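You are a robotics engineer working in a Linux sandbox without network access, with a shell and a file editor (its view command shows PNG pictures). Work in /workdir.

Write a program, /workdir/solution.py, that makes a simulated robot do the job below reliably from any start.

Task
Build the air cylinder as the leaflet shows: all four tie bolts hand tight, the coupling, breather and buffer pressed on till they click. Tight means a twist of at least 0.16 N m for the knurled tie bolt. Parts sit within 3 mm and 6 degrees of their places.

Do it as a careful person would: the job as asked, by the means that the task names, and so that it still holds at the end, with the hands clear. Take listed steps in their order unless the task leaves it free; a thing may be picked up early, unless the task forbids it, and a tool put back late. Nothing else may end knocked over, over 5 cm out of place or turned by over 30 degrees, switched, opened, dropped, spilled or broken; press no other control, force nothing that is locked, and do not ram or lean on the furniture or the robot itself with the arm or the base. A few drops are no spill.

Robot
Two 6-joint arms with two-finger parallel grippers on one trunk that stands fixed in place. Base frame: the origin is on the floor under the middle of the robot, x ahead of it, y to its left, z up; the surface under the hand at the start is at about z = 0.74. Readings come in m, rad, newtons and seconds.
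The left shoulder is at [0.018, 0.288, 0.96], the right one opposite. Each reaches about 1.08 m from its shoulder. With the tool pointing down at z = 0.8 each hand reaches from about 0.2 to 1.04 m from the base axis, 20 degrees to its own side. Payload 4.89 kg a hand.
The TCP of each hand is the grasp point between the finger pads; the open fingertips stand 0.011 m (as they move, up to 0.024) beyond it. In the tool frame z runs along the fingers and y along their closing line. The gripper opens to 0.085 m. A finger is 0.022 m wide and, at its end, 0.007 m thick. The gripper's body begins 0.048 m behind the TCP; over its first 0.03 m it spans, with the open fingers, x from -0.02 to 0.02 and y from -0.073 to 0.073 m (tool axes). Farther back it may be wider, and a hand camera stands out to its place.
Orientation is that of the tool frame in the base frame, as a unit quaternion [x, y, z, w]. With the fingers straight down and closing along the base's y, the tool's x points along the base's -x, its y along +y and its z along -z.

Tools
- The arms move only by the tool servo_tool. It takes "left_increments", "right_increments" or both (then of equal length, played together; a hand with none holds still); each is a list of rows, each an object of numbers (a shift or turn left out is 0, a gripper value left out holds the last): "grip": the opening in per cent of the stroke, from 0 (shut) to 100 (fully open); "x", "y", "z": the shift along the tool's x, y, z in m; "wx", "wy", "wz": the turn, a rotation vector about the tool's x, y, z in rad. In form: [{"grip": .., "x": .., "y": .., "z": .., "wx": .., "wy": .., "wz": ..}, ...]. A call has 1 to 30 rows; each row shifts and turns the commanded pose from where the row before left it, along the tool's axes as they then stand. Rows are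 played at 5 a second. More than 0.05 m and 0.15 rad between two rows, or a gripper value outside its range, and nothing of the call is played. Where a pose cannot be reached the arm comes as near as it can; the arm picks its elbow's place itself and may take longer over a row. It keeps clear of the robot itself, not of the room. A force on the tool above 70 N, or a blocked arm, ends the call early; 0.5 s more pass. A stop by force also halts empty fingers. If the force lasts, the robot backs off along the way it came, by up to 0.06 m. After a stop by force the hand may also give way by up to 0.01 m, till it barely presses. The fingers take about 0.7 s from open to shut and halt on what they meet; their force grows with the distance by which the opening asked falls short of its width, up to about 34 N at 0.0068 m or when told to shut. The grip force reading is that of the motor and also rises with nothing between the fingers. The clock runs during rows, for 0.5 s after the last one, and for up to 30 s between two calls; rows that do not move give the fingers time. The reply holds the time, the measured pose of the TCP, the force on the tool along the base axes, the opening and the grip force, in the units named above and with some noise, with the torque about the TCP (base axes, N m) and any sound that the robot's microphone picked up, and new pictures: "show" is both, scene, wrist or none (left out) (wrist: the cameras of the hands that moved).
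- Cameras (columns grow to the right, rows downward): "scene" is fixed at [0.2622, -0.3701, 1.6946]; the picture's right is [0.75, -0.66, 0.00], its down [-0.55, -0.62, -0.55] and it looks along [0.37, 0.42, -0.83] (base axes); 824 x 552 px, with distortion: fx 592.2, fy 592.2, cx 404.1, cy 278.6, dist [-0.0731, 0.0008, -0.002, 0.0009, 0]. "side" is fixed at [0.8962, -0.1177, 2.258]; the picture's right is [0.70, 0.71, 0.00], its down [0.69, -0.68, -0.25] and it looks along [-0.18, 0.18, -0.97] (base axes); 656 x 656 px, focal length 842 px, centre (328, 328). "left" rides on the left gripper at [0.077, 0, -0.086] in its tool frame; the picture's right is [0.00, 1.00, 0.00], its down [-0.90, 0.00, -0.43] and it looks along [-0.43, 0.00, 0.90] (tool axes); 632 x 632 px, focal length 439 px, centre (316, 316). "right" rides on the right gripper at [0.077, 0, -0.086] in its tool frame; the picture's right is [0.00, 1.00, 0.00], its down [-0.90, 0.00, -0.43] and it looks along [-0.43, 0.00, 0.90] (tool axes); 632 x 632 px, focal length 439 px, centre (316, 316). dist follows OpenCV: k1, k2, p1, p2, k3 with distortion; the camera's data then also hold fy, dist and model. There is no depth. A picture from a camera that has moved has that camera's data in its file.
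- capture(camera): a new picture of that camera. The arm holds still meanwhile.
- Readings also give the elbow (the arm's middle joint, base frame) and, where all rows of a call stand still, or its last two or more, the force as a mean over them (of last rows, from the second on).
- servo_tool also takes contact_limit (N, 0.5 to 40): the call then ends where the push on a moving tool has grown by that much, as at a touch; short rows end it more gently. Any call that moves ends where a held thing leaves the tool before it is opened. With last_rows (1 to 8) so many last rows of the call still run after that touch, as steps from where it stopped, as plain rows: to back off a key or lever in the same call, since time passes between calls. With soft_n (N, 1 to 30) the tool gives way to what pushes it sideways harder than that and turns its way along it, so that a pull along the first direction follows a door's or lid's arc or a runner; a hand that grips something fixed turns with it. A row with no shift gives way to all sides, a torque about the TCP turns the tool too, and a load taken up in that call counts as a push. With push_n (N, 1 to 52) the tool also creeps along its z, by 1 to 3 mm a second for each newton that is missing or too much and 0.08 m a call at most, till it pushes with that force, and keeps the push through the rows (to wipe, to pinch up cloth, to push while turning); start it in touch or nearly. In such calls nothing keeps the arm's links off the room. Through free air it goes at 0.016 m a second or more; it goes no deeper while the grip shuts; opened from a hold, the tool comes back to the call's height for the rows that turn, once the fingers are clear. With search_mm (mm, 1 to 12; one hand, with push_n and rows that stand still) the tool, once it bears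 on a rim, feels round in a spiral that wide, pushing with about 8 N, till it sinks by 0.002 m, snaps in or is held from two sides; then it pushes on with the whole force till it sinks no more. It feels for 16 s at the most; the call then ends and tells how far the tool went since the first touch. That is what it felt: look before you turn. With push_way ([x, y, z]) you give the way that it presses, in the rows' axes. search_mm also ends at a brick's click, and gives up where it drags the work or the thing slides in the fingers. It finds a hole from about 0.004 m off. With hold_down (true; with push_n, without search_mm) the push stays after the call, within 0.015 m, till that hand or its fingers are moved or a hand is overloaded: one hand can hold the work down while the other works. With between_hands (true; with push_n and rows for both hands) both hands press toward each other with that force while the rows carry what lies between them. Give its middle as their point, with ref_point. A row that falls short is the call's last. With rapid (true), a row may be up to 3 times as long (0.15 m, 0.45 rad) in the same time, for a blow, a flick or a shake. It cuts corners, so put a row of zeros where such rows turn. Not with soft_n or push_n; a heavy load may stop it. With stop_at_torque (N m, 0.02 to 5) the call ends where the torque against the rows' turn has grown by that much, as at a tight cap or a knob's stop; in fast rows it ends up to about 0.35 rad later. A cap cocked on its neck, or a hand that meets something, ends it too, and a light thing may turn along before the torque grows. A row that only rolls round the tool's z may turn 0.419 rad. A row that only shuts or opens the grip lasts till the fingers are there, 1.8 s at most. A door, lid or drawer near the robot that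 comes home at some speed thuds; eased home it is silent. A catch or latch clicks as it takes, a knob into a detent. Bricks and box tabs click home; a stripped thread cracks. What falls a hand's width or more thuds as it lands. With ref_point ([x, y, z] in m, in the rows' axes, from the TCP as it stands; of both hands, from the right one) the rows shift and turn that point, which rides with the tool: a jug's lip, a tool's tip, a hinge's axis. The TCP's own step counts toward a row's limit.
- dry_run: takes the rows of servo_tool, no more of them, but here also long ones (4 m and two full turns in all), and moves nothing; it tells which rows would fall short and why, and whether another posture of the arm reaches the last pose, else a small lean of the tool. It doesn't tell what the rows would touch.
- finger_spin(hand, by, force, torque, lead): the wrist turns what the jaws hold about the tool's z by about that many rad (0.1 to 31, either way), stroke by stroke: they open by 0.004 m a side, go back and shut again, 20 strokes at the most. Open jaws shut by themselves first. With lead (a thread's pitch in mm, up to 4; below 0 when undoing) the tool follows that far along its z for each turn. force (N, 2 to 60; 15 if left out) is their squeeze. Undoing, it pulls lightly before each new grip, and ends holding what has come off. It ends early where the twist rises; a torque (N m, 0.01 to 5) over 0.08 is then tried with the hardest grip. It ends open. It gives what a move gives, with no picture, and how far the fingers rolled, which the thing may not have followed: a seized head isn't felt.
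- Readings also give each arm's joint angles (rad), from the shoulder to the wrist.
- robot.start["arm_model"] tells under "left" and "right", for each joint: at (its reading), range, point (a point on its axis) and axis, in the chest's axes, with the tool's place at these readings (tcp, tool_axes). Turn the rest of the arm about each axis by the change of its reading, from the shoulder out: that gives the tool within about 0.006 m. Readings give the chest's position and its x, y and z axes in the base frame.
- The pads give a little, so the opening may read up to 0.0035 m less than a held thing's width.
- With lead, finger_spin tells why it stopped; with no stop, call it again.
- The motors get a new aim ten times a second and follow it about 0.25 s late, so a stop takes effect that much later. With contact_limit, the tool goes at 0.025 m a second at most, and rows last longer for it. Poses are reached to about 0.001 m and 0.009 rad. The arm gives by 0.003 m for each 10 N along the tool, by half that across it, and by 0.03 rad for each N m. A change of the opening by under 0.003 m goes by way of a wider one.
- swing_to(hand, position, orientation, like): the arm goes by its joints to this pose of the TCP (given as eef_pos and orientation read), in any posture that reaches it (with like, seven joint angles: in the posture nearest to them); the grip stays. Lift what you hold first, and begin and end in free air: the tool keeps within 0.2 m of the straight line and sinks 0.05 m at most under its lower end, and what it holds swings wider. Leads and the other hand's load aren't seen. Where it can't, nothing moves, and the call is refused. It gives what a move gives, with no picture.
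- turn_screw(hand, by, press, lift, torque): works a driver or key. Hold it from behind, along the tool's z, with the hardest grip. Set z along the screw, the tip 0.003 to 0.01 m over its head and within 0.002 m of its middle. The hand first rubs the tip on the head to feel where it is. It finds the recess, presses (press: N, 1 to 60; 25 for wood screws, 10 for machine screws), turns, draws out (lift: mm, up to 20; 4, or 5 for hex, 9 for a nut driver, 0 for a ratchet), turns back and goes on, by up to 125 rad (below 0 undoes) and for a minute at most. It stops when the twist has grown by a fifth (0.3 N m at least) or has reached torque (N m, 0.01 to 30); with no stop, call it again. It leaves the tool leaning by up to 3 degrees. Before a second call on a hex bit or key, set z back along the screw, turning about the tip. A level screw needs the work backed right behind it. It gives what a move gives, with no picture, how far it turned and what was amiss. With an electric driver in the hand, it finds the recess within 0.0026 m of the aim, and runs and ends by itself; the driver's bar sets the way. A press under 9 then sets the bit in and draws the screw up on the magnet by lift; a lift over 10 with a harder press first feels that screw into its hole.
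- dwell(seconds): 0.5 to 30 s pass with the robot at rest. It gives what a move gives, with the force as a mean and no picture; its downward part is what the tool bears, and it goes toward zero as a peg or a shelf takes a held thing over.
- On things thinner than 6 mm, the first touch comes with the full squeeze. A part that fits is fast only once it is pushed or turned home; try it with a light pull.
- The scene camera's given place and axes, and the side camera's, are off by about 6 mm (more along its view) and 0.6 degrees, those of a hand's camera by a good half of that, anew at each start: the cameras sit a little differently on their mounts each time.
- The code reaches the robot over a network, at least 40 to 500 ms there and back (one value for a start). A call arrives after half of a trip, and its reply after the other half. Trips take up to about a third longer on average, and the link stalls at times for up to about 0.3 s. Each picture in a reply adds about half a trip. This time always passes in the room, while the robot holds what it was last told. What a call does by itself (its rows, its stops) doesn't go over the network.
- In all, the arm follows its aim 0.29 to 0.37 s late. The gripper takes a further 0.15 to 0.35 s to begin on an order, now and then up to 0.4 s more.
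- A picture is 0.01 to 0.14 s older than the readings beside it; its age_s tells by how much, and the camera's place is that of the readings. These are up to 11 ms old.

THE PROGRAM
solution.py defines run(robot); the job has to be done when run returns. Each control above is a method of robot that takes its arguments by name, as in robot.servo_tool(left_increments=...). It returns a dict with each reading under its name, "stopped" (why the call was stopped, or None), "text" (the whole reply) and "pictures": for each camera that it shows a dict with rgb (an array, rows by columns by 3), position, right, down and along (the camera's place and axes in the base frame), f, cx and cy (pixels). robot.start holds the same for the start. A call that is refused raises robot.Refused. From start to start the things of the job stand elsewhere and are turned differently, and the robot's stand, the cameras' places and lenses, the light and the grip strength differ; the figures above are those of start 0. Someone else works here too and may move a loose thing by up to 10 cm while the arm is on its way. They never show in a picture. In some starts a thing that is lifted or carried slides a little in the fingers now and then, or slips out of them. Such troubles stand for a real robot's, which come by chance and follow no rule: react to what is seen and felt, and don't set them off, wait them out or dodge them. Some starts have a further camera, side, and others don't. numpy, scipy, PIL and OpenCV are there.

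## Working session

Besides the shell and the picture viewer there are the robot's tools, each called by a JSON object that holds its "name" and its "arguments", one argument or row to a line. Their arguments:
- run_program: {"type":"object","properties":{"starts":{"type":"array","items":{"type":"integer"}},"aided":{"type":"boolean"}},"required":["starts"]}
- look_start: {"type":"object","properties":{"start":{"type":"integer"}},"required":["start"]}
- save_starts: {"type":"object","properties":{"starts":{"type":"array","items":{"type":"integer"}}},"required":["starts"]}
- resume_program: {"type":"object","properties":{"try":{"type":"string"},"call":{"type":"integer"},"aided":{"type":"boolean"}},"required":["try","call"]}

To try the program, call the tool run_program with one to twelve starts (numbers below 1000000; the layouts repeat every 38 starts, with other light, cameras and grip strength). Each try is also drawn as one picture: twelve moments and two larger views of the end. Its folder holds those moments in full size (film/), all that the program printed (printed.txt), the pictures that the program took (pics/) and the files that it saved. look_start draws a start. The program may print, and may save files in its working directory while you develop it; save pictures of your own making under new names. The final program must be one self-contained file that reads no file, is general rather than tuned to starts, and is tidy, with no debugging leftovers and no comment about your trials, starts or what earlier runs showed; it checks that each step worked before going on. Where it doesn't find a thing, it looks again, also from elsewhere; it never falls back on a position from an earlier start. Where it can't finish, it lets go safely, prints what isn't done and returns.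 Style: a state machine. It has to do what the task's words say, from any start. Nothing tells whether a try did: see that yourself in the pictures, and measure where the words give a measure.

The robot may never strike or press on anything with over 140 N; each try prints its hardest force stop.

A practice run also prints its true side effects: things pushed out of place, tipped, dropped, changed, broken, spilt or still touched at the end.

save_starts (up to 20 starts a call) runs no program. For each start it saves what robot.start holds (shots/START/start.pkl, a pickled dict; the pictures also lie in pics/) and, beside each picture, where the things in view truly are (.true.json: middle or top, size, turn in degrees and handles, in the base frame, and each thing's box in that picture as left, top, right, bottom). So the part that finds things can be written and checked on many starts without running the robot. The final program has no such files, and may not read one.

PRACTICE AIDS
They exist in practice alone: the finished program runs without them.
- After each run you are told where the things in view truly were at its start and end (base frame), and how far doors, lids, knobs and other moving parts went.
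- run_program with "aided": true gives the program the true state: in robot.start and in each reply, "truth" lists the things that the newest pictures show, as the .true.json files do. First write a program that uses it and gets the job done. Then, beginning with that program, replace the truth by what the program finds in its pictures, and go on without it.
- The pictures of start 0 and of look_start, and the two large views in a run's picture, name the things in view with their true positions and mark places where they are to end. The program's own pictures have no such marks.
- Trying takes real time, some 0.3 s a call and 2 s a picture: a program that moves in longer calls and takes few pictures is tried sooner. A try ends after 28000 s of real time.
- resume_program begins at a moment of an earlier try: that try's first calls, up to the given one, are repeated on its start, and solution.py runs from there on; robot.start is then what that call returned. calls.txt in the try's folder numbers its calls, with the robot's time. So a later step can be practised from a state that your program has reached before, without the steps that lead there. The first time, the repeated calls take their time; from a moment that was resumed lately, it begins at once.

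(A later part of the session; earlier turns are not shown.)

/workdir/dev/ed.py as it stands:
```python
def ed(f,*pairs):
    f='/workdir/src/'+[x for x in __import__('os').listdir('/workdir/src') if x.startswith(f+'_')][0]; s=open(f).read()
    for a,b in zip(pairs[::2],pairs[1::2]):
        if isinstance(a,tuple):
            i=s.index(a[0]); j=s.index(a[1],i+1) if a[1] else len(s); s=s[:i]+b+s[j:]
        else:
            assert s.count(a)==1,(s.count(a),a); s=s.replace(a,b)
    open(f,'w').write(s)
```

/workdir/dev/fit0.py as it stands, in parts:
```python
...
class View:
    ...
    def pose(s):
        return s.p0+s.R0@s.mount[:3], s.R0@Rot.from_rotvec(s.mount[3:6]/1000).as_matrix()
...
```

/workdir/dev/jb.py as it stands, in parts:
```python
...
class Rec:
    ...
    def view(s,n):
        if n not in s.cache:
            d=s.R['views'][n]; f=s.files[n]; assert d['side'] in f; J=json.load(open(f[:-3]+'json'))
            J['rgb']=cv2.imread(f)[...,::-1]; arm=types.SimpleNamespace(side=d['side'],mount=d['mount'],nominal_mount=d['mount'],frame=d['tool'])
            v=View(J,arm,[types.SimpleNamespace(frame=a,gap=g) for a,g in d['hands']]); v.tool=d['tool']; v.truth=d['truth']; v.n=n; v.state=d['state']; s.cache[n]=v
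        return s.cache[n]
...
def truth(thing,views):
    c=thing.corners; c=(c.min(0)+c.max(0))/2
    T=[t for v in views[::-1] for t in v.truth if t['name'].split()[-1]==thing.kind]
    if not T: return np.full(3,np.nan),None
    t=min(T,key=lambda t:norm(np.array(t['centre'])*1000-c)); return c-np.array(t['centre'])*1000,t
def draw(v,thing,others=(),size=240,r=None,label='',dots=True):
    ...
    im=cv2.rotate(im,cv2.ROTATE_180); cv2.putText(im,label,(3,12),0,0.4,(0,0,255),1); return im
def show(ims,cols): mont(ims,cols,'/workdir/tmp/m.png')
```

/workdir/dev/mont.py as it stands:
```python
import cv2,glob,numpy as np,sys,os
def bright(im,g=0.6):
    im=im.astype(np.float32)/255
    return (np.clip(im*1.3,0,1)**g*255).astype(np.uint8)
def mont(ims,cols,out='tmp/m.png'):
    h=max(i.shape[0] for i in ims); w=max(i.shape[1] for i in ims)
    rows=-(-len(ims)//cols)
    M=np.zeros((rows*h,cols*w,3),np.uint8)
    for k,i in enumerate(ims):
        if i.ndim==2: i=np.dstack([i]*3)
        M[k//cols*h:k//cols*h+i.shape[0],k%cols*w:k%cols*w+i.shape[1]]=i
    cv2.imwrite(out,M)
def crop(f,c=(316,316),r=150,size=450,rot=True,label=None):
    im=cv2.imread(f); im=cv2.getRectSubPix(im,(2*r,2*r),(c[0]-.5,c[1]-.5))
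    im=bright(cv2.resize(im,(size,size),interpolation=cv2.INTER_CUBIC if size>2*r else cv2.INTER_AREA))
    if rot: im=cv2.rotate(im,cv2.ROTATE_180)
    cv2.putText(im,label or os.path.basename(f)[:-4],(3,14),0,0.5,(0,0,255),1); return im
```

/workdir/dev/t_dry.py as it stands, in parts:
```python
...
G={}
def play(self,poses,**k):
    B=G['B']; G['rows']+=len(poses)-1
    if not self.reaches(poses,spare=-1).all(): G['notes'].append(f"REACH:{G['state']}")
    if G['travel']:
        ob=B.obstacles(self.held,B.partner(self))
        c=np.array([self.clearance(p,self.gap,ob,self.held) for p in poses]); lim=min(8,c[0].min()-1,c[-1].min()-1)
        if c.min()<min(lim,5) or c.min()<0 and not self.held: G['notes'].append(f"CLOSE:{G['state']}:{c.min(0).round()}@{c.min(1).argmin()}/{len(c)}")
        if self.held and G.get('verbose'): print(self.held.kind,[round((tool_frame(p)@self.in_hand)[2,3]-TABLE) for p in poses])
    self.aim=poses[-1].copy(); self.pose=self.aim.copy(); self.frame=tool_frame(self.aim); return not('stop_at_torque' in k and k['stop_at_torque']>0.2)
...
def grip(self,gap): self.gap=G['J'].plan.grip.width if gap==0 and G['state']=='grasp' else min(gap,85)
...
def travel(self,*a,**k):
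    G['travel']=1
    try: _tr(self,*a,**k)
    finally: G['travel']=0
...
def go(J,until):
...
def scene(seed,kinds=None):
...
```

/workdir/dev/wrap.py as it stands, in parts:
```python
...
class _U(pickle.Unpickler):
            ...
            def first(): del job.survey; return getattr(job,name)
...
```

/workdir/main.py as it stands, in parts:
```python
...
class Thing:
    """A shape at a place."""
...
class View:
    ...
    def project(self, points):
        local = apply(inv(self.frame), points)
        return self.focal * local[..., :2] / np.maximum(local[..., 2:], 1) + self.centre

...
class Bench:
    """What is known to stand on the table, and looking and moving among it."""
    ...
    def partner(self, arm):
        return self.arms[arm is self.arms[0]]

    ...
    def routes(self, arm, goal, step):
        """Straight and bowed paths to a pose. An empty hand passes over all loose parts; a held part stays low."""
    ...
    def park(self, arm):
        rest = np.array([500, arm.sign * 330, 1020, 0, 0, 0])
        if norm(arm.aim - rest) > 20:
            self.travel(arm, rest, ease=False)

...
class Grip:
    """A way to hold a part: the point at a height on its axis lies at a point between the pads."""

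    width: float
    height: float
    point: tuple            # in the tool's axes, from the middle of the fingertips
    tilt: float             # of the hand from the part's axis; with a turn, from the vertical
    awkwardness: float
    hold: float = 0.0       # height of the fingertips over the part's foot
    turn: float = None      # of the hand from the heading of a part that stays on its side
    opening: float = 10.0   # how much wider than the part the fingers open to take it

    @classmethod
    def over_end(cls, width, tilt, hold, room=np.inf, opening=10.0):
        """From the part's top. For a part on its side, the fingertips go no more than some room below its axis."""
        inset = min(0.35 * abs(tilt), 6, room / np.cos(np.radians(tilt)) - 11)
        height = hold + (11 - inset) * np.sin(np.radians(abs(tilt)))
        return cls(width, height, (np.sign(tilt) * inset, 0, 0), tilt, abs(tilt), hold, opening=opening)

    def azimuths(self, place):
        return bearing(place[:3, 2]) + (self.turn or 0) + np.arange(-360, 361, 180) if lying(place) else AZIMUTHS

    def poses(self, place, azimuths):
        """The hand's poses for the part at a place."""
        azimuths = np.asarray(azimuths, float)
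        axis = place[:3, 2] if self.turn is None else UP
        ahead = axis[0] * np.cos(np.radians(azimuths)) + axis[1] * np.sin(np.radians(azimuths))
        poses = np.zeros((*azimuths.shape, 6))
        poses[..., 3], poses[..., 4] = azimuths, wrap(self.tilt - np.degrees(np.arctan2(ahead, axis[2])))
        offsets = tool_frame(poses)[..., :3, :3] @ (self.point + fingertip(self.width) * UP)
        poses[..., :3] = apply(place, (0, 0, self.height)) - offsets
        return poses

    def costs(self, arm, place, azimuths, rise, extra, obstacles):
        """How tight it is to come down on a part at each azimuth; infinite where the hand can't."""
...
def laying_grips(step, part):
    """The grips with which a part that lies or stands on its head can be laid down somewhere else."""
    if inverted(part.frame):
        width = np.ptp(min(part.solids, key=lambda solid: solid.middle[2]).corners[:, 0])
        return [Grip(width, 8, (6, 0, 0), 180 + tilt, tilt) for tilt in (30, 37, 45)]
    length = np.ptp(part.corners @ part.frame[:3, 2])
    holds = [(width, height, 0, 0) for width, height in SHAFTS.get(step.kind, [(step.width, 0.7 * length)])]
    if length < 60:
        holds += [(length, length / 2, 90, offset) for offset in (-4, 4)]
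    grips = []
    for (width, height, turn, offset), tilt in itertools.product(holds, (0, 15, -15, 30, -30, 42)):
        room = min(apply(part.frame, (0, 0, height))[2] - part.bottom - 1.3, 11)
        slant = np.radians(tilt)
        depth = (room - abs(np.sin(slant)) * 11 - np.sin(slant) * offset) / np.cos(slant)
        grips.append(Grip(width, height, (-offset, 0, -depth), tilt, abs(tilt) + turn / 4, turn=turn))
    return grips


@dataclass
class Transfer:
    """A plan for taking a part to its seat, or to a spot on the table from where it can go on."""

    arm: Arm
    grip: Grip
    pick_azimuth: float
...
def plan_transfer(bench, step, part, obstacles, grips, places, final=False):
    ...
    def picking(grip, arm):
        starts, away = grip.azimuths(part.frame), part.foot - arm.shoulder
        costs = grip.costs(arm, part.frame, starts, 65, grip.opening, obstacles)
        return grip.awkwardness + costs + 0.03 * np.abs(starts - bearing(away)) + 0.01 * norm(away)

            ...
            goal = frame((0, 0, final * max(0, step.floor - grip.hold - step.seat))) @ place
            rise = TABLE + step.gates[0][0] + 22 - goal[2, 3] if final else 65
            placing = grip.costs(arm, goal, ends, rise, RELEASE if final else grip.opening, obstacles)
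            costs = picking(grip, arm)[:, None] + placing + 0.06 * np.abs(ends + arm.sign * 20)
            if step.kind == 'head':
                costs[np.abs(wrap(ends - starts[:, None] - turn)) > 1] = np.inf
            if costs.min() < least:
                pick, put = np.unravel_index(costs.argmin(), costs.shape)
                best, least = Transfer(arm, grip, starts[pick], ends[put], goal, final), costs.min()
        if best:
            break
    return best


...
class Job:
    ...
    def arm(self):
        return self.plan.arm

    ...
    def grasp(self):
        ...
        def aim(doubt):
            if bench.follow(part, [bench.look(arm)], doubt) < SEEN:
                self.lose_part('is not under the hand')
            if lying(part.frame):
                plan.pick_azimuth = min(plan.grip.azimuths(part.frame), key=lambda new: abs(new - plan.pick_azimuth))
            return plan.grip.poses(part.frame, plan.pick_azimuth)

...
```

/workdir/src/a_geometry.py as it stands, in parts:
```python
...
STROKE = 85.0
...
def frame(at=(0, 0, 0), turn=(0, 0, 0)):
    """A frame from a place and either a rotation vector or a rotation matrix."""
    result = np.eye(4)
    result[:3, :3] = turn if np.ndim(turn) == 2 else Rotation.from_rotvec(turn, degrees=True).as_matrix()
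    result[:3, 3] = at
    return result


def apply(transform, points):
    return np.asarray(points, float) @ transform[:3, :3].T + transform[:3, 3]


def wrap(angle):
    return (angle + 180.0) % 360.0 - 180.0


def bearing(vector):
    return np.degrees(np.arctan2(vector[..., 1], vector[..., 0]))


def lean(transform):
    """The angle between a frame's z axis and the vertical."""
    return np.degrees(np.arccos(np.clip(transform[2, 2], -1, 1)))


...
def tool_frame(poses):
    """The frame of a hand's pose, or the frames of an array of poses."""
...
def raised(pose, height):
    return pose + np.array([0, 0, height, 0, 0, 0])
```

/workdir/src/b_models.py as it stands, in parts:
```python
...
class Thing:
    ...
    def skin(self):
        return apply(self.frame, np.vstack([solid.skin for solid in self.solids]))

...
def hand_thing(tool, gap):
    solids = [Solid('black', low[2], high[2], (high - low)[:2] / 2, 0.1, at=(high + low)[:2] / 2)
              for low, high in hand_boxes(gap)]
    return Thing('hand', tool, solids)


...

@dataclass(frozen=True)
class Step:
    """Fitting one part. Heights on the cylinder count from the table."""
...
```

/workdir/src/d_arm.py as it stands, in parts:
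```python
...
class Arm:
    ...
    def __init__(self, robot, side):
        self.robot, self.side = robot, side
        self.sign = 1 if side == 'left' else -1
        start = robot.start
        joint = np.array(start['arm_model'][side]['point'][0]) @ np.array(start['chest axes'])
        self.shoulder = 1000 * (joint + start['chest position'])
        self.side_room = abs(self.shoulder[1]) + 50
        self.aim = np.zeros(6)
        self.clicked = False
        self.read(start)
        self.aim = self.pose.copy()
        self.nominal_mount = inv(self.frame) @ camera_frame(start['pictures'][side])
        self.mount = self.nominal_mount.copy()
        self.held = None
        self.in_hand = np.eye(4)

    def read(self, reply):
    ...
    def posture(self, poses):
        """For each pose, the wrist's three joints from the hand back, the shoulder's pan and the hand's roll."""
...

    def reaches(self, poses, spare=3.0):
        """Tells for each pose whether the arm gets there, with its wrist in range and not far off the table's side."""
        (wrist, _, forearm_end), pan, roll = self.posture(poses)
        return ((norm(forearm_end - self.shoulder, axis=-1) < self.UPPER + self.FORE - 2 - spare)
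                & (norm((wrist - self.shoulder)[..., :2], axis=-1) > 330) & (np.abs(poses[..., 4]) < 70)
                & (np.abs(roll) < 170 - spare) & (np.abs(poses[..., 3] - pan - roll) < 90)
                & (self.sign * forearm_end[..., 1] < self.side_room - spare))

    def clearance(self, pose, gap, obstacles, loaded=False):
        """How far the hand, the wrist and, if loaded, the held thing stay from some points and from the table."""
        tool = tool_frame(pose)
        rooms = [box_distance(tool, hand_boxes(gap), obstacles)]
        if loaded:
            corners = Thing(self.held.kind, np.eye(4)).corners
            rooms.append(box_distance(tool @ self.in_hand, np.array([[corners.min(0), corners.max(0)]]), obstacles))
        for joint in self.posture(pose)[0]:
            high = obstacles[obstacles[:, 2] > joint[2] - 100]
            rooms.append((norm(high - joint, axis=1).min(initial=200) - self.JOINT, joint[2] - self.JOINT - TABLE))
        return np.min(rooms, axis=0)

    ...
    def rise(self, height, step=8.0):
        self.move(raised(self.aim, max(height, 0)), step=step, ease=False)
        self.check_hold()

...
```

```bash
cd /workdir/dev && cat > e_tmp.py <<'EOF'
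from ed import ed
ed('e',
'''        turn = wrap(bearing(place[:3, 0]) - bearing(part.frame[:3, 0])) if step.kind == 'head' else 0
''','''        turn = wrap(bearing(place[:3, 1]) - bearing(part.frame[:3, 1]))
''',
"grip.azimuths(place) + turn % 10","grip.azimuths(place) + turn % 10 * (step.kind == 'head')",
'''            if step.kind == 'head':
                costs[np.abs(wrap(ends - starts[:, None] - turn)) > 1] = np.inf''','''            if step.kind == 'head' or grip.turn is not None:
                costs[np.abs(wrap(ends - starts[:, None] - turn)) > (1 if grip.turn is None else 90)] = np.inf''',
'''        for bows in itertools.product((0, 70, -70, 140, -140), repeat=2):
            corners = np.linspace(arm.aim, goal, 6)[[0, 1, 4, 5]]
            corners[1:3, :3] += np.outer(bows, aside)
''','''        for *bows, hanging in itertools.product((0, 70, -70, 140, -140), (0, 70, -70, 140, -140), (False, True)):
            corners = np.linspace(arm.aim, goal, 6)[[0, 1, 4, 5]]
            corners[1:3, :3] += np.outer(bows, aside)
            if hanging:
                corners[1:3, 3:5] = (arm.aim[3], 0), (goal[3], 0)
''',
'''    def park_all(self):''','''    def make_way(self, arm):
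        """Parks the other arm; if this one is in its way, this one first."""
        try:
            self.park(self.partner(arm))
        except Trouble:
            self.park(arm)
            self.park(self.partner(arm))

    def park_all(self):''')
ed('f','''        if bench.partner(arm).pose[2] < arm.pose[2]:
            arm.rise(1000 - arm.pose[2], step=30)
        bench.park(bench.partner(arm))
''','''        bench.make_way(arm)
''',"bench.park(bench.partner(self.arm))","bench.make_way(self.arm)","self.bench.park(self.bench.partner(arm))","self.bench.make_way(arm)",
"            bench.park(bench.partner(arm))\n","            bench.make_way(arm)\n")
EOF
python e_tmp.py; cd ..; timeout 550 python dev/t_dry.py fallen 0 140
```

```text
7 s13 barrel at [633. 323.] h-72 gap 13 barr:l30R0 barr:l0 ['REACH:inspect'] 2s
10 s24 buffer at [637. 100.] h27 gap 91 buff:l0t0R90 FAIL approach the right arm has no clear way [] 5s
11 s27 bolt at [893. -75.] h145 gap 14 FAIL approach the bolt cannot be gripped where it is [] 1s
18 s10 piston at [888. 198.] h-9 gap 8 pist:l0t0R99 FAIL approach the right arm has no clear way [] 3s
19 s13 tube at [680. 166.] h-68 gap 43 tube:l-52R0 tube:l0 ['REACH:inspect'] 3s
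21 s19 bolt at [ 837. -353.] h-86 gap 5 FAIL approach the bolt cannot be gripped where it is [] 0s
22 s24 buffer at [724. 161.] h-15 gap 3 FAIL approach the buffer cannot be gripped where it is [] 1s
24 s0 breather at [ 741. -245.] h115 gap 8 brea:r15t90R92 FAIL approach the right arm has no clear way [] 4s
25 s1 spring at [834. -91.] h-179 gap 3 FAIL approach the spring cannot be gripped where it is [] 1s
26 s2 piston at [781.  40.] h20 gap 16 pist:l0t0R99 FAIL approach the right arm has no clear way [] 3s
27 s3 coupling at [ 944. -248.] h130 gap 21 FAIL approach the coupling cannot be gripped where it is [] 1s
31 s13 tube at [602. 176.] h69 gap 83 tube:l40R0 tube:l0 ['REACH:inspect'] 2s
33 s19 piston at [792.  99.] h32 gap 8 pist:r0t0R99 FAIL approach the right arm has no clear way [] 3s
34 s24 coupling at [942. 116.] h-6 gap 25 coup:l30t90R93 FAIL inspect the left arm has no clear way [] 7s
35 s27 bolt at [938. -50.] h179 gap 13 FAIL approach the bolt cannot be gripped where it is [] 1s
36 s0 breather at [ 733. -130.] h66 gap 13 brea:r0t90R92 FAIL approach the right arm has no clear way [] 4s
37 s1 bolt at [ 925. -309.] h77 gap 8 FAIL approach the bolt cannot be gripped where it is [] 1s
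38 s2 bolt at [ 813. -270.] h8 gap 17 bolt:r0t0R86 FAIL approach the right arm has no clear way [] 4s
43 s13 spring at [802. 332.] h-80 gap 31 spri:l0t0R90 spri:l30R0 spri:l0 ['REACH:inspect'] 3s
44 s16 bush at [ 877. -332.] h64 gap 23 bush:r45R0 bush:r0 ['CLOSE:set_down:[1. 8.]@2/32'] 2s
45 s19 barrel at [666. -38.] h-104 gap 88 FAIL approach the left arm has no clear way [] 3s
48 s0 bolt at [ 855. -118.] h-173 gap 2 bolt:r0t0R86 FAIL approach the right arm has no clear way [] 4s
51 s3 breather at [747. -19.] h-125 gap 15 brea:r-60R0 FAIL inspect the right arm has no clear way [] 5s
55 s13 barrel at [636. 412.] h-3 gap 65 barr:l40R0 barr:l0 ['REACH:inspect'] 1s
57 s19 coupling at [ 703. -158.] h-154 gap 62 FAIL approach the left arm has no clear way [] 4s
60 s0 bolt at [ 809. -126.] h180 gap 4 FAIL approach the bolt cannot be gripped where it is [] 0s
64 s7 spring at [737. 148.] h129 gap 42 FAIL approach the right arm has no clear way [] 3s
67 s13 buffer at [642. 251.] h114 gap 80 buff:l30R0 buff:l0 ['REACH:inspect'] 2s
74 s2 bolt at [ 886. -289.] h5 gap 2 bolt:r0t0R86 FAIL approach the right arm has no clear way [] 4s
79 s13 bolt at [877. 110.] h89 gap 3 bolt:l0t0R86 bolt:l30 ['REACH:inspect'] 3s
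83 s27 buffer at [825. -63.] h-46 gap 24 FAIL approach the buffer cannot be gripped where it is [] 1s
84 s0 bush at [888.  -5.] h122 gap 10 FAIL approach the bush cannot be gripped where it is [] 1s
90 s10 bush at [902.  15.] h71 gap 2 FAIL approach the bush cannot be gripped where it is [] 1s
91 s13 buffer at [615. 239.] h121 gap 106 buff:l30R0 buff:l0 ['REACH:inspect'] 2s
92 s16 breather at [676. -24.] h49 gap 45 brea:r0t0R92 FAIL approach the right arm has no clear way [] 4s
94 s24 coupling at [838.  82.] h11 gap 18 coup:r30t0R93 FAIL approach the right arm has no clear way [] 5s
97 s1 bolt at [ 824. -145.] h84 gap 2 bolt:r15t0R86 FAIL approach the right arm has no clear way [] 5s
98 s2 bolt at [ 880. -330.] h-80 gap 4 bolt:r0t0R86 FAIL approach the right arm has no clear way [] 4s
102 s10 breather at [979.  10.] h67 gap 60 FAIL approach the breather cannot be gripped where it is [] 0s
103 s13 tube at [676. 143.] h-22 gap 49 tube:l40R0 tube:l0 ['REACH:inspect'] 2s
105 s19 bolt at [ 825. -195.] h-16 gap 9 bolt:r-15t0R86 FAIL approach the right arm has no clear way [] 5s
106 s24 tube at [907. 169.] h178 gap 33 tube:l0t90R90 FAIL approach the right arm has no clear way [] 4s
108 s0 coupling at [801. -61.] h-94 gap 16 coup:r0t0R93 FAIL approach the right arm has no clear way [] 7s
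110 s2 tube at [926. -43.] h-94 gap 2 FAIL approach the tube cannot be gripped where it is [] 1s
112 s7 bolt at [ 786. -171.] h-152 gap 7 FAIL approach the bolt cannot be gripped where it is [] 1s
115 s13 tube at [684. 231.] h-180 gap 22 tube:l-45R0 tube:l0 ['REACH:inspect'] 3s
117 s19 bolt at [ 827. -278.] h-179 gap 8 bolt:r15t0R86 FAIL approach the right arm has no clear way [] 4s
120 s0 bolt at [ 795. -113.] h38 gap 9 bolt:r0t0R86 FAIL approach the right arm has no clear way [] 4s
121 s1 bolt at [ 793. -114.] h1 gap 12 bolt:r42t0R86 FAIL approach the right arm has no clear way [] 4s
123 s3 coupling at [ 960. -244.] h117 gap 38 FAIL approach the coupling cannot be gripped where it is [] 1s
125 s9 breather at [ 814. -111.] h-144 gap 6 brea:l30R0 brea:r0 ['CLOSE:carry:[ 5. 12.]@26/33'] 5s
127 s13 spring at [797. 327.] h-84 gap 26 spri:l0t0R90 spri:l30R0 spri:l0 ['REACH:inspect'] 3s
128 s16 bush at [ 896. -134.] h4 gap 22 FAIL approach the bush cannot be gripped where it is [] 1s
132 s0 piston at [730. 156.] h169 gap 8 FAIL approach the right arm has no clear way [] 4s
139 s13 breather at [856.  65.] h162 gap 34 brea:l0t0R92 brea:l35R0 brea:l0 ['REACH:inspect'] 6s
99 of 140
```

```bash
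cd /workdir && cat > dev/t_dbg.py <<'EOF'
from t_dry import *
_r=Bench.route
def route(self,arm,goal,step):
    try: return _r(self,arm,goal,step)
    except Trouble:
        P=list(self.routes(arm,goal,step)); print('  from',arm.aim.round(),'to',goal.round(),'paths',len(P),'partner',self.partner(arm).aim.round())
        for p in (arm.aim,goal):
            Q=np.array([raised(p,h) for h in(0,40,80,120)]); (w,b,f),pan,roll=arm.posture(Q); print('   ',arm.reaches(Q,1),norm(f-arm.shoulder,axis=1).round(),norm((w-arm.shoulder)[:,:2],axis=1).round(),roll.round(),f[:,1].round(),arm.side_room, arm.clearance(p,arm.gap,hand_thing(self.partner(arm).frame, STROKE).skin))
        raise
Bench.route=route
for seed in map(int,sys.argv[1:]):
    J,st,label=scene(seed); print(label); print(go(J,lambda:st in J.built))
print({k:np.round(v,2).tolist() for k,v in J.robot.start['arm_model']['right'].items() if k in('at','range','point','axis')})
EOF
python dev/t_dbg.py 10 45 34 24 38 51 64
```

```text
10 s24 buffer at [637. 100.] h27 gap 91
  from [ 500. -330. 1020.    0.    0.    0.] to [645. 121. 813. 110. -60.   0.] paths 50 partner [ 500.  330. 1020.    0.    0.    0.]
    [ True  True  True  True] [447. 475. 504. 535.] [449. 449. 449. 449.] [6. 6. 6. 6.] [-453. -453. -453. -453.] 469.824 [ 40.   256.61]
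    [ True  True False False] [811. 813. 818. 825.] [899. 899. 899. 899.] [45. 45. 45. 45.] [169. 169. 169. 169.] 469.824 [-45.2   51.82]
['buff:l0t0R90', 'FAIL approach the right arm has no clear way']
45 s19 barrel at [666. -38.] h-104 gap 88
  from [ 500.  330. 1020.    0.    0.    0.] to [ 664.  -50.  820. -104.  -60.    0.] paths 50 partner [ 500. -330. 1020.    0.    0.    0.]
    [ True  True  True  True] [446. 474. 504. 535.] [449. 449. 449. 449.] [-6. -6. -6. -6.] [453. 453. 453. 453.] 555.0 [ 40.   261.47]
    [ True  True  True  True] [783. 786. 791. 798.] [870. 870. 870. 870.] [-44. -44. -44. -44.] [-101. -101. -101. -101.] 555.0 [14.59 61.49]
['FAIL approach the left arm has no clear way']
34 s24 coupling at [942. 116.] h-6 gap 25
  from [ 637. -229.  816.   22.   30.   -3.] to [ 500.  330. 1020.    0.    0.    0.] paths 50 partner [ 500. -330. 1020.    0.    0.    0.]
    [ True  True  True  True] [715. 718. 724. 731.] [821. 821. 821. 821.] [64. 64. 64. 64.] [-98. -98. -98. -98.] 855.0 [-51.6   50.51]
    [ True  True  True  True] [447. 475. 504. 535.] [449. 449. 449. 449.] [-6. -6. -6. -6.] [453. 453. 453. 453.] 855.0 [ 40.   258.46]
  from [ 637. -229.  816.   22.   30.   -3.] to [ 500.  330. 1020.    0.    0.    0.] paths 50 partner [ 500. -330. 1020.    0.    0.    0.]
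    [ True  True  True  True] [715. 718. 724. 731.] [821. 821. 821. 821.] [64. 64. 64. 64.] [-98. -98. -98. -98.] 855.0 [-51.6   50.51]
    [ True  True  True  True] [447. 475. 504. 535.] [449. 449. 449. 449.] [-6. -6. -6. -6.] [453. 453. 453. 453.] 855.0 [ 40.   258.46]
['coup:l30t90R93', 'FAIL inspect the left arm has no clear way']
24 s0 breather at [ 741. -245.] h115 gap 8
  from [ 500. -330. 1020.    0.    0.    0.] to [644.  20. 812. 110. -62.   0.] paths 50 partner [ 500.  330. 1020.    0.    0.    0.]
    [ True  True  True  True] [446. 474. 504. 535.] [449. 449. 449. 449.] [6. 6. 6. 6.] [-453. -453. -453. -453.] 605.0 [ 40.   256.14]
    [ True  True  True  True] [727. 730. 734. 741.] [820. 820. 820. 820.] [49. 49. 49. 49.] [67. 67. 67. 67.] 605.0 [40.  51.5]
['brea:r15t90R92', 'FAIL approach the right arm has no clear way']
38 s2 bolt at [ 813. -270.] h8 gap 17
  from [ 500. -330. 1020.    0.    0.    0.] to [684.  47. 814. 110. -56.   0.] paths 50 partner [ 500.  330. 1020.    0.    0.    0.]
    [ True  True  True  True] [446. 474. 504. 535.] [449. 449. 449. 449.] [6. 6. 6. 6.] [-453. -453. -453. -453.] 755.0 [ 40.   256.61]
    [ True  True  True  True] [761. 764. 769. 776.] [859. 859. 859. 859.] [56. 56. 56. 56.] [76. 76. 76. 76.] 755.0 [34.39 52.09]
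['bolt:r0t0R86', 'FAIL approach the right arm has no clear way']
51 s3 breather at [747. -19.] h-125 gap 15
  from [694.  48. 823. 110. -60.   0.] to [ 500. -330. 1020.    0.    0.    0.] paths 50 partner [ 500.  330. 1020.    0.    0.    0.]
    [ True  True  True  True] [776. 779. 784. 791.] [871. 871. 871. 871.] [53. 53. 53. 53.] [88. 88. 88. 88.] 555.0 [29.15 61.11]
    [ True  True  True  True] [446. 474. 504. 535.] [449. 449. 449. 449.] [6. 6. 6. 6.] [-453. -453. -453. -453.] 555.0 [ 40.   256.14]
  from [694.  48. 823. 110. -60.   0.] to [ 500. -330. 1020.    0.    0.    0.] paths 50 partner [ 500.  330. 1020.    0.    0.    0.]
    [ True  True  True  True] [776. 779. 784. 791.] [871. 871. 871. 871.] [53. 53. 53. 53.] [88. 88. 88. 88.] 555.0 [29.15 61.11]
    [ True  True  True  True] [446. 474. 504. 535.] [449. 449. 449. 449.] [6. 6. 6. 6.] [-453. -453. -453. -453.] 555.0 [ 40.   256.14]
['brea:r-60R0', 'FAIL inspect the right arm has no clear way']
64 s7 spring at [737. 148.] h129 gap 42
  from [ 500. -330. 1020.    0.    0.    0.] to [726. 162. 813. 129. -60.   0.] paths 50 partner [ 500.  330. 1020.    0.    0.    0.]
    [ True  True  True  True] [446. 474. 504. 535.] [449. 449. 449. 449.] [6. 6. 6. 6.] [-453. -453. -453. -453.] 655.0 [ 40.   257.55]
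    [ True  True  True False] [809. 809. 812. 817.] [916. 916. 916. 916.] [76. 76. 76. 76.] [161. 161. 161. 161.] 655.0 [-7.36 52.04]
['FAIL approach the right arm has no clear way']
{'at': [-0.24, -0.02, 0.0, 1.94, 1.92, 1.57, -0.24], 'range': [[-2.97, 2.97], [-1.66, 1.95], [0.0, 0.0], [0.03, 2.86], [-1.15, 4.76], [-2.97, 2.97], [-3.05, 3.05]], 'point': [[0.06, -0.42, 0.0], [0.09, -0.29, 0.0], [0.09, -0.29, 0.0], [0.06, -0.41, 0.42], [0.41, -0.5, 0.29], [0.44, -0.37, 0.29], [0.54, -0.4, 0.19]], 'axis': [[0.0, 0.0, 1.0], [0.23, 0.97, 0.0], [0.0, 0.0, 0.0], [0.23, 0.97, 0.0], [-0.23, -0.97, 0.0], [-0.97, 0.23, 0.0], [0.0, 0.0, -1.0]]}
```

```bash
cd /workdir/dev && cat > e_tmp.py <<'EOF'
from ed import ed
ed('d',"        self.aim = np.zeros(6)\n","        self.rest = np.array([410.0, self.sign * 330, 1090, 0, 0, 0])\n        self.aim = np.zeros(6)\n",
("    def reaches(","    def clearance"),'''    def reaches(self, poses, spare=3.0):
        """Tells for each pose whether the arm gets there, clear of the other's rest and of what is beside the table."""
        joints, pan, roll = self.posture(poses)
        wrist, _, forearm_end = joints
        return ((norm(forearm_end - self.shoulder, axis=-1) < self.UPPER + self.FORE - 2 - spare)
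                & (norm((wrist - self.shoulder)[..., :2], axis=-1) > 330) & (np.abs(poses[..., 4]) < 70)
                & (np.abs(roll) < 170 - spare) & (np.abs(poses[..., 3] - pan - roll) < 90)
                & (norm(np.array(joints)[..., :2] - self.rest[:2] * (1, -1), axis=-1).min(axis=0) > 190 + 5 * spare)
                & (self.sign * forearm_end[..., 1] < self.side_room - spare))

''')
ed('e','''        rest = np.array([500, arm.sign * 330, 1020, 0, 0, 0])
        if norm(arm.aim - rest) > 20:
            self.travel(arm, rest, ease=False)''','''        if norm(arm.aim - arm.rest) > 20:
            self.travel(arm, arm.rest, ease=False)''')
EOF
python e_tmp.py; cd ..; python - <<'EOF'
s=open('dev/t_dry.py').read()
s=s.replace('''G['notes'].append(f"REACH:{G['state']}")''','''
        i=self.reaches(poses,spare=-1).argmin(); (w,b,f),pan,roll=self.posture(poses[i]); G['notes'].append(f"REACH:{G['state']} {i}/{len(poses)} {poses[i].round()} r{norm(f-self.shoulder):.0f} roll{roll:.0f} y{f[1]:.0f}")''')
open('dev/t_dry.py','w').write(s)
EOF
timeout 550 python dev/t_dry.py fallen 0 140
```

```text
7 s13 barrel at [633. 323.] h-72 gap 13 barr:l30R0 barr:l0 ['REACH:inspect 0/11 [ 680. -367. 1027.    0.   -0.   -0.] r594 roll8 y-486'] 2s
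11 s27 bolt at [893. -75.] h145 gap 14 FAIL approach the bolt cannot be gripped where it is [] 1s
19 s13 tube at [680. 166.] h-68 gap 43 tube:l-52R0 tube:l0 ['REACH:inspect 0/11 [ 680. -367. 1027.    0.   -0.   -0.] r594 roll8 y-486'] 3s
21 s19 bolt at [ 837. -353.] h-86 gap 5 FAIL approach the bolt cannot be gripped where it is [] 1s
22 s24 buffer at [724. 161.] h-15 gap 3 FAIL approach the buffer cannot be gripped where it is [] 1s
25 s1 spring at [834. -91.] h-179 gap 3 FAIL approach the spring cannot be gripped where it is [] 1s
27 s3 coupling at [ 944. -248.] h130 gap 21 FAIL approach the coupling cannot be gripped where it is [] 1s
31 s13 tube at [602. 176.] h69 gap 83 tube:l40R0 tube:l0 ['REACH:inspect 0/11 [ 680. -367. 1027.    0.   -0.   -0.] r594 roll8 y-486'] 2s
35 s27 bolt at [938. -50.] h179 gap 13 FAIL approach the bolt cannot be gripped where it is [] 1s
37 s1 bolt at [ 925. -309.] h77 gap 8 FAIL approach the bolt cannot be gripped where it is [] 0s
43 s13 spring at [802. 332.] h-80 gap 31 spri:l0t0R90 spri:l30R0 spri:l0 ['REACH:inspect 0/11 [ 680. -367. 1027.    0.   -0.   -0.] r594 roll8 y-486'] 3s
44 s16 bush at [ 877. -332.] h64 gap 23 bush:r45R0 bush:r0 ['CLOSE:set_down:[1. 8.]@2/32'] 2s
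55 s13 barrel at [636. 412.] h-3 gap 65 barr:l40R0 barr:l0 ['REACH:inspect 0/11 [ 680. -367. 1027.    0.   -0.   -0.] r594 roll8 y-486'] 2s
60 s0 bolt at [ 809. -126.] h180 gap 4 FAIL approach the bolt cannot be gripped where it is [] 0s
67 s13 buffer at [642. 251.] h114 gap 80 buff:l30R0 buff:l0 ['REACH:inspect 0/11 [ 680. -367. 1027.    0.   -0.   -0.] r594 roll8 y-486'] 2s
79 s13 bolt at [877. 110.] h89 gap 3 bolt:l0t0R86 bolt:l30 ['REACH:inspect 0/11 [ 680. -367. 1027.    0.   -0.   -0.] r594 roll8 y-486'] 3s
83 s27 buffer at [825. -63.] h-46 gap 24 FAIL approach the buffer cannot be gripped where it is [] 1s
84 s0 bush at [888.  -5.] h122 gap 10 FAIL approach the bush cannot be gripped where it is [] 1s
90 s10 bush at [902.  15.] h71 gap 2 FAIL approach the bush cannot be gripped where it is [] 1s
91 s13 buffer at [615. 239.] h121 gap 106 buff:l30R0 buff:l0 ['REACH:inspect 0/11 [ 680. -367. 1027.    0.   -0.   -0.] r594 roll8 y-486'] 3s
102 s10 breather at [979.  10.] h67 gap 60 FAIL approach the breather cannot be gripped where it is [] 0s
103 s13 tube at [676. 143.] h-22 gap 49 tube:l40R0 tube:l0 ['REACH:inspect 0/11 [ 680. -367. 1027.    0.   -0.   -0.] r594 roll8 y-486'] 3s
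110 s2 tube at [926. -43.] h-94 gap 2 FAIL approach the tube cannot be gripped where it is [] 1s
112 s7 bolt at [ 786. -171.] h-152 gap 7 FAIL approach the bolt cannot be gripped where it is [] 1s
115 s13 tube at [684. 231.] h-180 gap 22 tube:l-45R0 tube:l0 ['REACH:inspect 0/11 [ 680. -367. 1027.    0.   -0.   -0.] r594 roll8 y-486'] 2s
123 s3 coupling at [ 960. -244.] h117 gap 38 FAIL approach the coupling cannot be gripped where it is [] 1s
125 s9 breather at [ 814. -111.] h-144 gap 6 brea:l35R0 brea:r0 ['CLOSE:carry:[ 5. 12.]@26/33'] 5s
127 s13 spring at [797. 327.] h-84 gap 26 spri:l0t0R90 spri:l30R0 spri:l0 ['REACH:inspect 0/11 [ 680. -367. 1027.    0.   -0.   -0.] r594 roll8 y-486'] 3s
128 s16 bush at [ 896. -134.] h4 gap 22 FAIL approach the bush cannot be gripped where it is [] 0s
139 s13 breather at [856.  65.] h162 gap 34 brea:l0t0R92 brea:l35R0 brea:l0 ['REACH:inspect 0/11 [ 680. -367. 1027.    0.   -0.   -0.] r594 roll8 y-486'] 6s
124 of 140
```

```bash
cd /workdir && sed -i 's/if not self.reaches(poses,spare=-1).all():/if not self.reaches(poses[3:],spare=-1).all():/' dev/t_dry.py && cat > dev/t_map.py <<'EOF'
from t_dry import *
ims=[]
for seed in map(int,sys.argv[1:]):
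    J,st,label=scene(seed); p=[t for t in J.loose if lean(t.frame)>30][0]; c=p.skin.mean(0)[:2]
    im=np.full((280,280,3),255,np.uint8)
    S=sorted(((apply(t.frame,s.corners),t is p) for t in J.bench.things for s in t.solids),key=lambda e:e[0][:,2].max())
    for P,me in S:
        q=(140-(P[:,1::-1]-c[::-1])).astype(np.int32); g=int(max(0,230-1.4*(P[:,2].max()-740)))
        cv2.fillConvexPoly(im,cv2.convexHull(q),(0,0,255) if me else (g,g,g))
    cv2.putText(im,label,(2,12),0,0.35,(255,0,0),1); ims.append(im)
mont(ims,4,'tmp/m.png')
EOF
python dev/t_map.py 11 21 22 25 27 35 37 60 83 84 90 102 110 112 123 128
```

```text
(no output)
```

View /workdir/tmp/m.png

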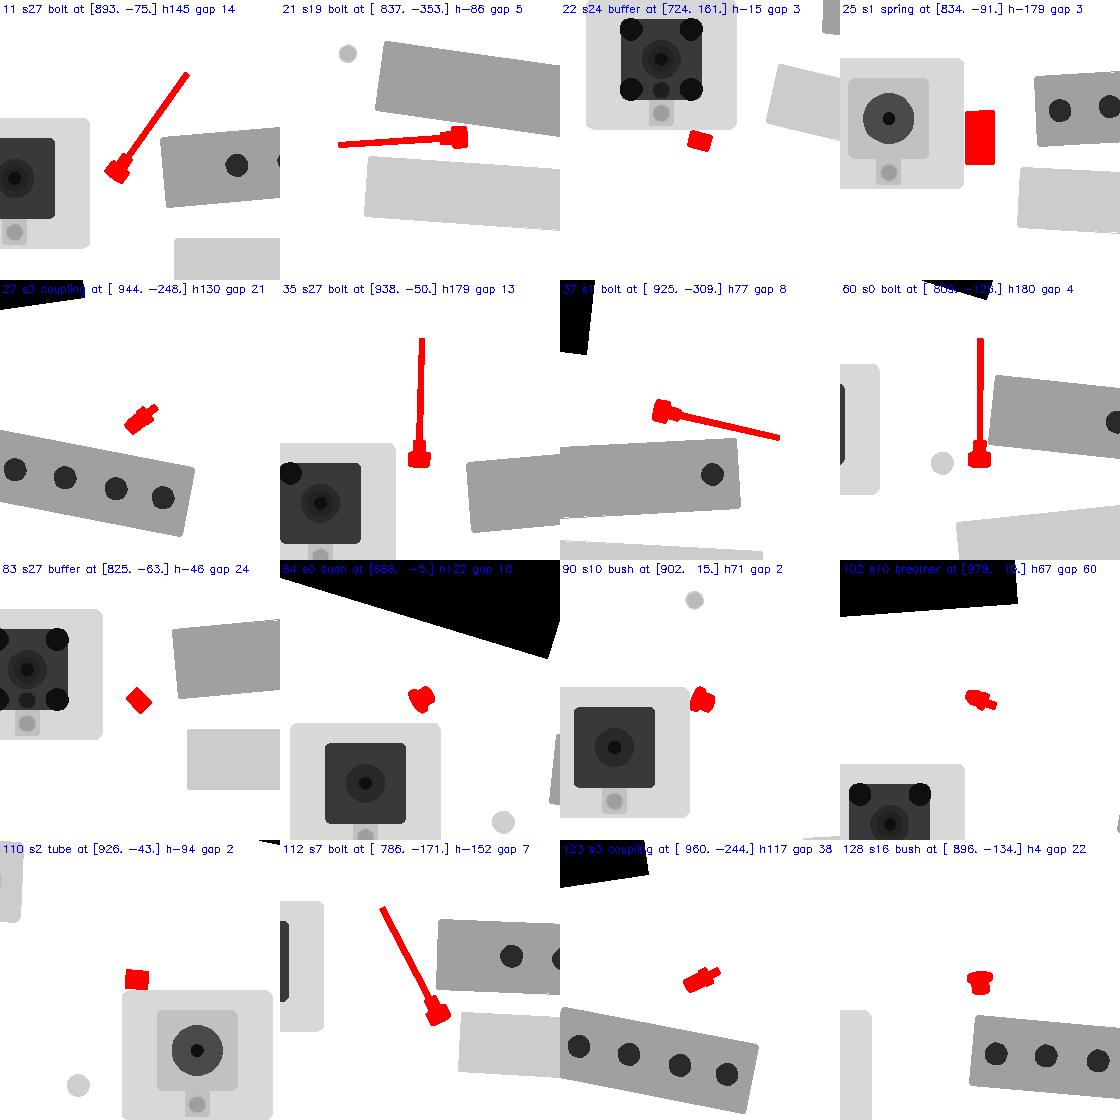

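```bash
cd /workdir/dev && cat > e_tmp.py <<'EOF'
from ed import ed
ed('e','''    opening: float = 10.0   # how much wider than the part the fingers open to take it
''','''    opening: float = 10.0   # how much wider than the part the fingers open to take it
    roll: float = 0.0
    skew: float = 0.0       # by how much the closing fingers swivel the part
''',
'''        offsets = tool_frame(poses)''','''        poses[..., 5] = self.roll
        offsets = tool_frame(poses)''',
("    grips = []\n    for (width","@dataclass\nclass Transfer"),
'''    grips = []
    for hold, tilt, roll, skew in itertools.product(holds, (0, 15, -15, 30, -30, 42), (0, 15, -15), (0, 25, -25)):
        width, height, turn, offset = hold
        opening = 18 if skew else 8
        sine, cosine = np.sin(np.radians(tilt)), np.cos(np.radians(tilt))
        room = min(apply(part.frame, (0, 0, height))[2] - part.bottom - 1.3, 11)
        room -= ((width + opening) / 2 + 7.5) * np.sin(np.radians(abs(roll)))
        if room > 2.5 and not (roll and turn):
            point = (-offset, 0, (abs(sine) * 11 + sine * offset - room) / cosine)
            awkwardness = abs(tilt) + turn / 4 + 2 * abs(roll) + 2 * abs(skew)
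            grips.append(Grip(width, height, point, tilt, awkwardness, 0, turn, opening, roll, skew))
    return grips


''',
"starts, away = grip.azimuths(part.frame), part.foot - arm.shoulder","starts, away = grip.azimuths(part.frame) + grip.skew, part.foot - arm.shoulder",
"Transfer(arm, grip, starts[pick], ends","Transfer(arm, grip, starts[pick] + grip.skew, ends")
ed('f',"plan.pick_azimuth = min(plan.grip.azimuths(part.frame), key=lambda new: abs(new - plan.pick_azimuth))",
"azimuths = plan.grip.azimuths(part.frame) + plan.grip.skew\n                plan.pick_azimuth = azimuths[np.abs(azimuths - plan.pick_azimuth).argmin()]")
EOF
python e_tmp.py; cd ..; timeout 550 python dev/t_dry.py fallen 0 140
```

```text
11 s27 bolt at [893. -75.] h145 gap 14 FAIL approach the bolt cannot be gripped where it is [] 4s
21 s19 bolt at [ 837. -353.] h-86 gap 5 FAIL approach the bolt cannot be gripped where it is [] 1s
27 s3 coupling at [ 944. -248.] h130 gap 21 FAIL approach the coupling cannot be gripped where it is [] 1s
44 s16 bush at [ 877. -332.] h64 gap 23 bush:r45R0 bush:r0 ['CLOSE:set_down:[1. 8.]@2/32'] 2s
84 s0 bush at [888.  -5.] h122 gap 10 FAIL approach the bush cannot be gripped where it is [] 2s
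110 s2 tube at [926. -43.] h-94 gap 2 FAIL approach the tube cannot be gripped where it is [] 1s
125 s9 breather at [ 814. -111.] h-144 gap 6 brea:l35R0 brea:r0 ['CLOSE:carry:[ 5. 12.]@26/33'] 5s
135 of 140
```

```bash
cd /workdir/dev && cat > t_hole.py <<'EOF'
from jb import *
ims=[]
for run in sys.argv[1:]:
    r=Rec(run); seen=set(); k=0
    for i,f in enumerate(r.fits):
        if f['kind']=='buffer' and f['state']=='inspect' and np.max(f['spread'])>0 and f['score']>.3:
            t=Thing('buffer',f['f1'])
            for n in f['views']:
                if n in seen or k>=8: continue
                seen.add(n); v=r.view(n); e,T=truth(t,[v])
                if not T or T['tilt']<5 and k>=3: continue
                k+=1; o=[]
                for z,sg in((0,-1),(16,1)):
                    a=np.radians(np.arange(0,360,15)); c=np.c_[np.cos(a),np.sin(a),0*a]
                    eye=apply(inv(t.frame),v.frame[:3,3])-(0,0,z); cos=sg*eye[2]/norm(eye)
                    if cos>0.2:
                        g=[np.median(cv2.remap(v.image,v.project(apply(t.frame,c*rad+(0,0,z))).astype(np.float32)[None],None,cv2.INTER_LINEAR).mean(2)) for rad in(3,8.5)]
                        o.append(f'z{z} c{cos:.1f} {g[0]:.3f}/{g[1]:.3f}={g[0]/g[1]:.2f}')
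                print(run,n,T['tilt'],*o); im=draw(v,t,size=140,dots=False,label=f"{n} t{T['tilt']}"); ims.append(cv2.convertScaleAbs(im,alpha=2.5))
show(ims,8)
EOF
cd ..; cat src/*.py > main.py; cd dev; python t_hole.py 018_start9 018_start2 018_start0 018_start1 016_start7
```

```text
018_start9 355 0 z16 c0.7 0.190/0.208=0.91
018_start9 385 0 z16 c0.9 0.183/0.177=1.03
018_start9 431 0 z16 c0.9 0.187/0.180=1.04
018_start9 1073 180 z16 c0.9 0.036/0.157=0.23
018_start9 1075 180 z16 c0.9 0.036/0.169=0.21
018_start9 1077 180 z16 c0.8 0.789/0.692=1.14
018_start9 1138 180 z16 c0.9 0.042/0.161=0.26
018_start9 1140 180 z16 c0.9 0.027/0.176=0.15
018_start2 104 0 z16 c0.8 0.197/0.196=1.01
018_start2 129 0 z16 c0.7 0.201/0.200=1.01
018_start2 161 0 z16 c1.0 0.207/0.209=0.99
018_start0 52 0 z16 c0.8 0.180/0.179=1.01
018_start0 86 0 z16 c0.8 0.181/0.188=0.96
018_start0 117 0 z16 c0.8 0.201/0.210=0.95
018_start1 52 0 z16 c0.7 0.192/0.203=0.94
018_start1 109 0 z16 c0.7 0.199/0.188=1.06
018_start1 138 0 z16 c0.8 0.533/0.406=1.31
```

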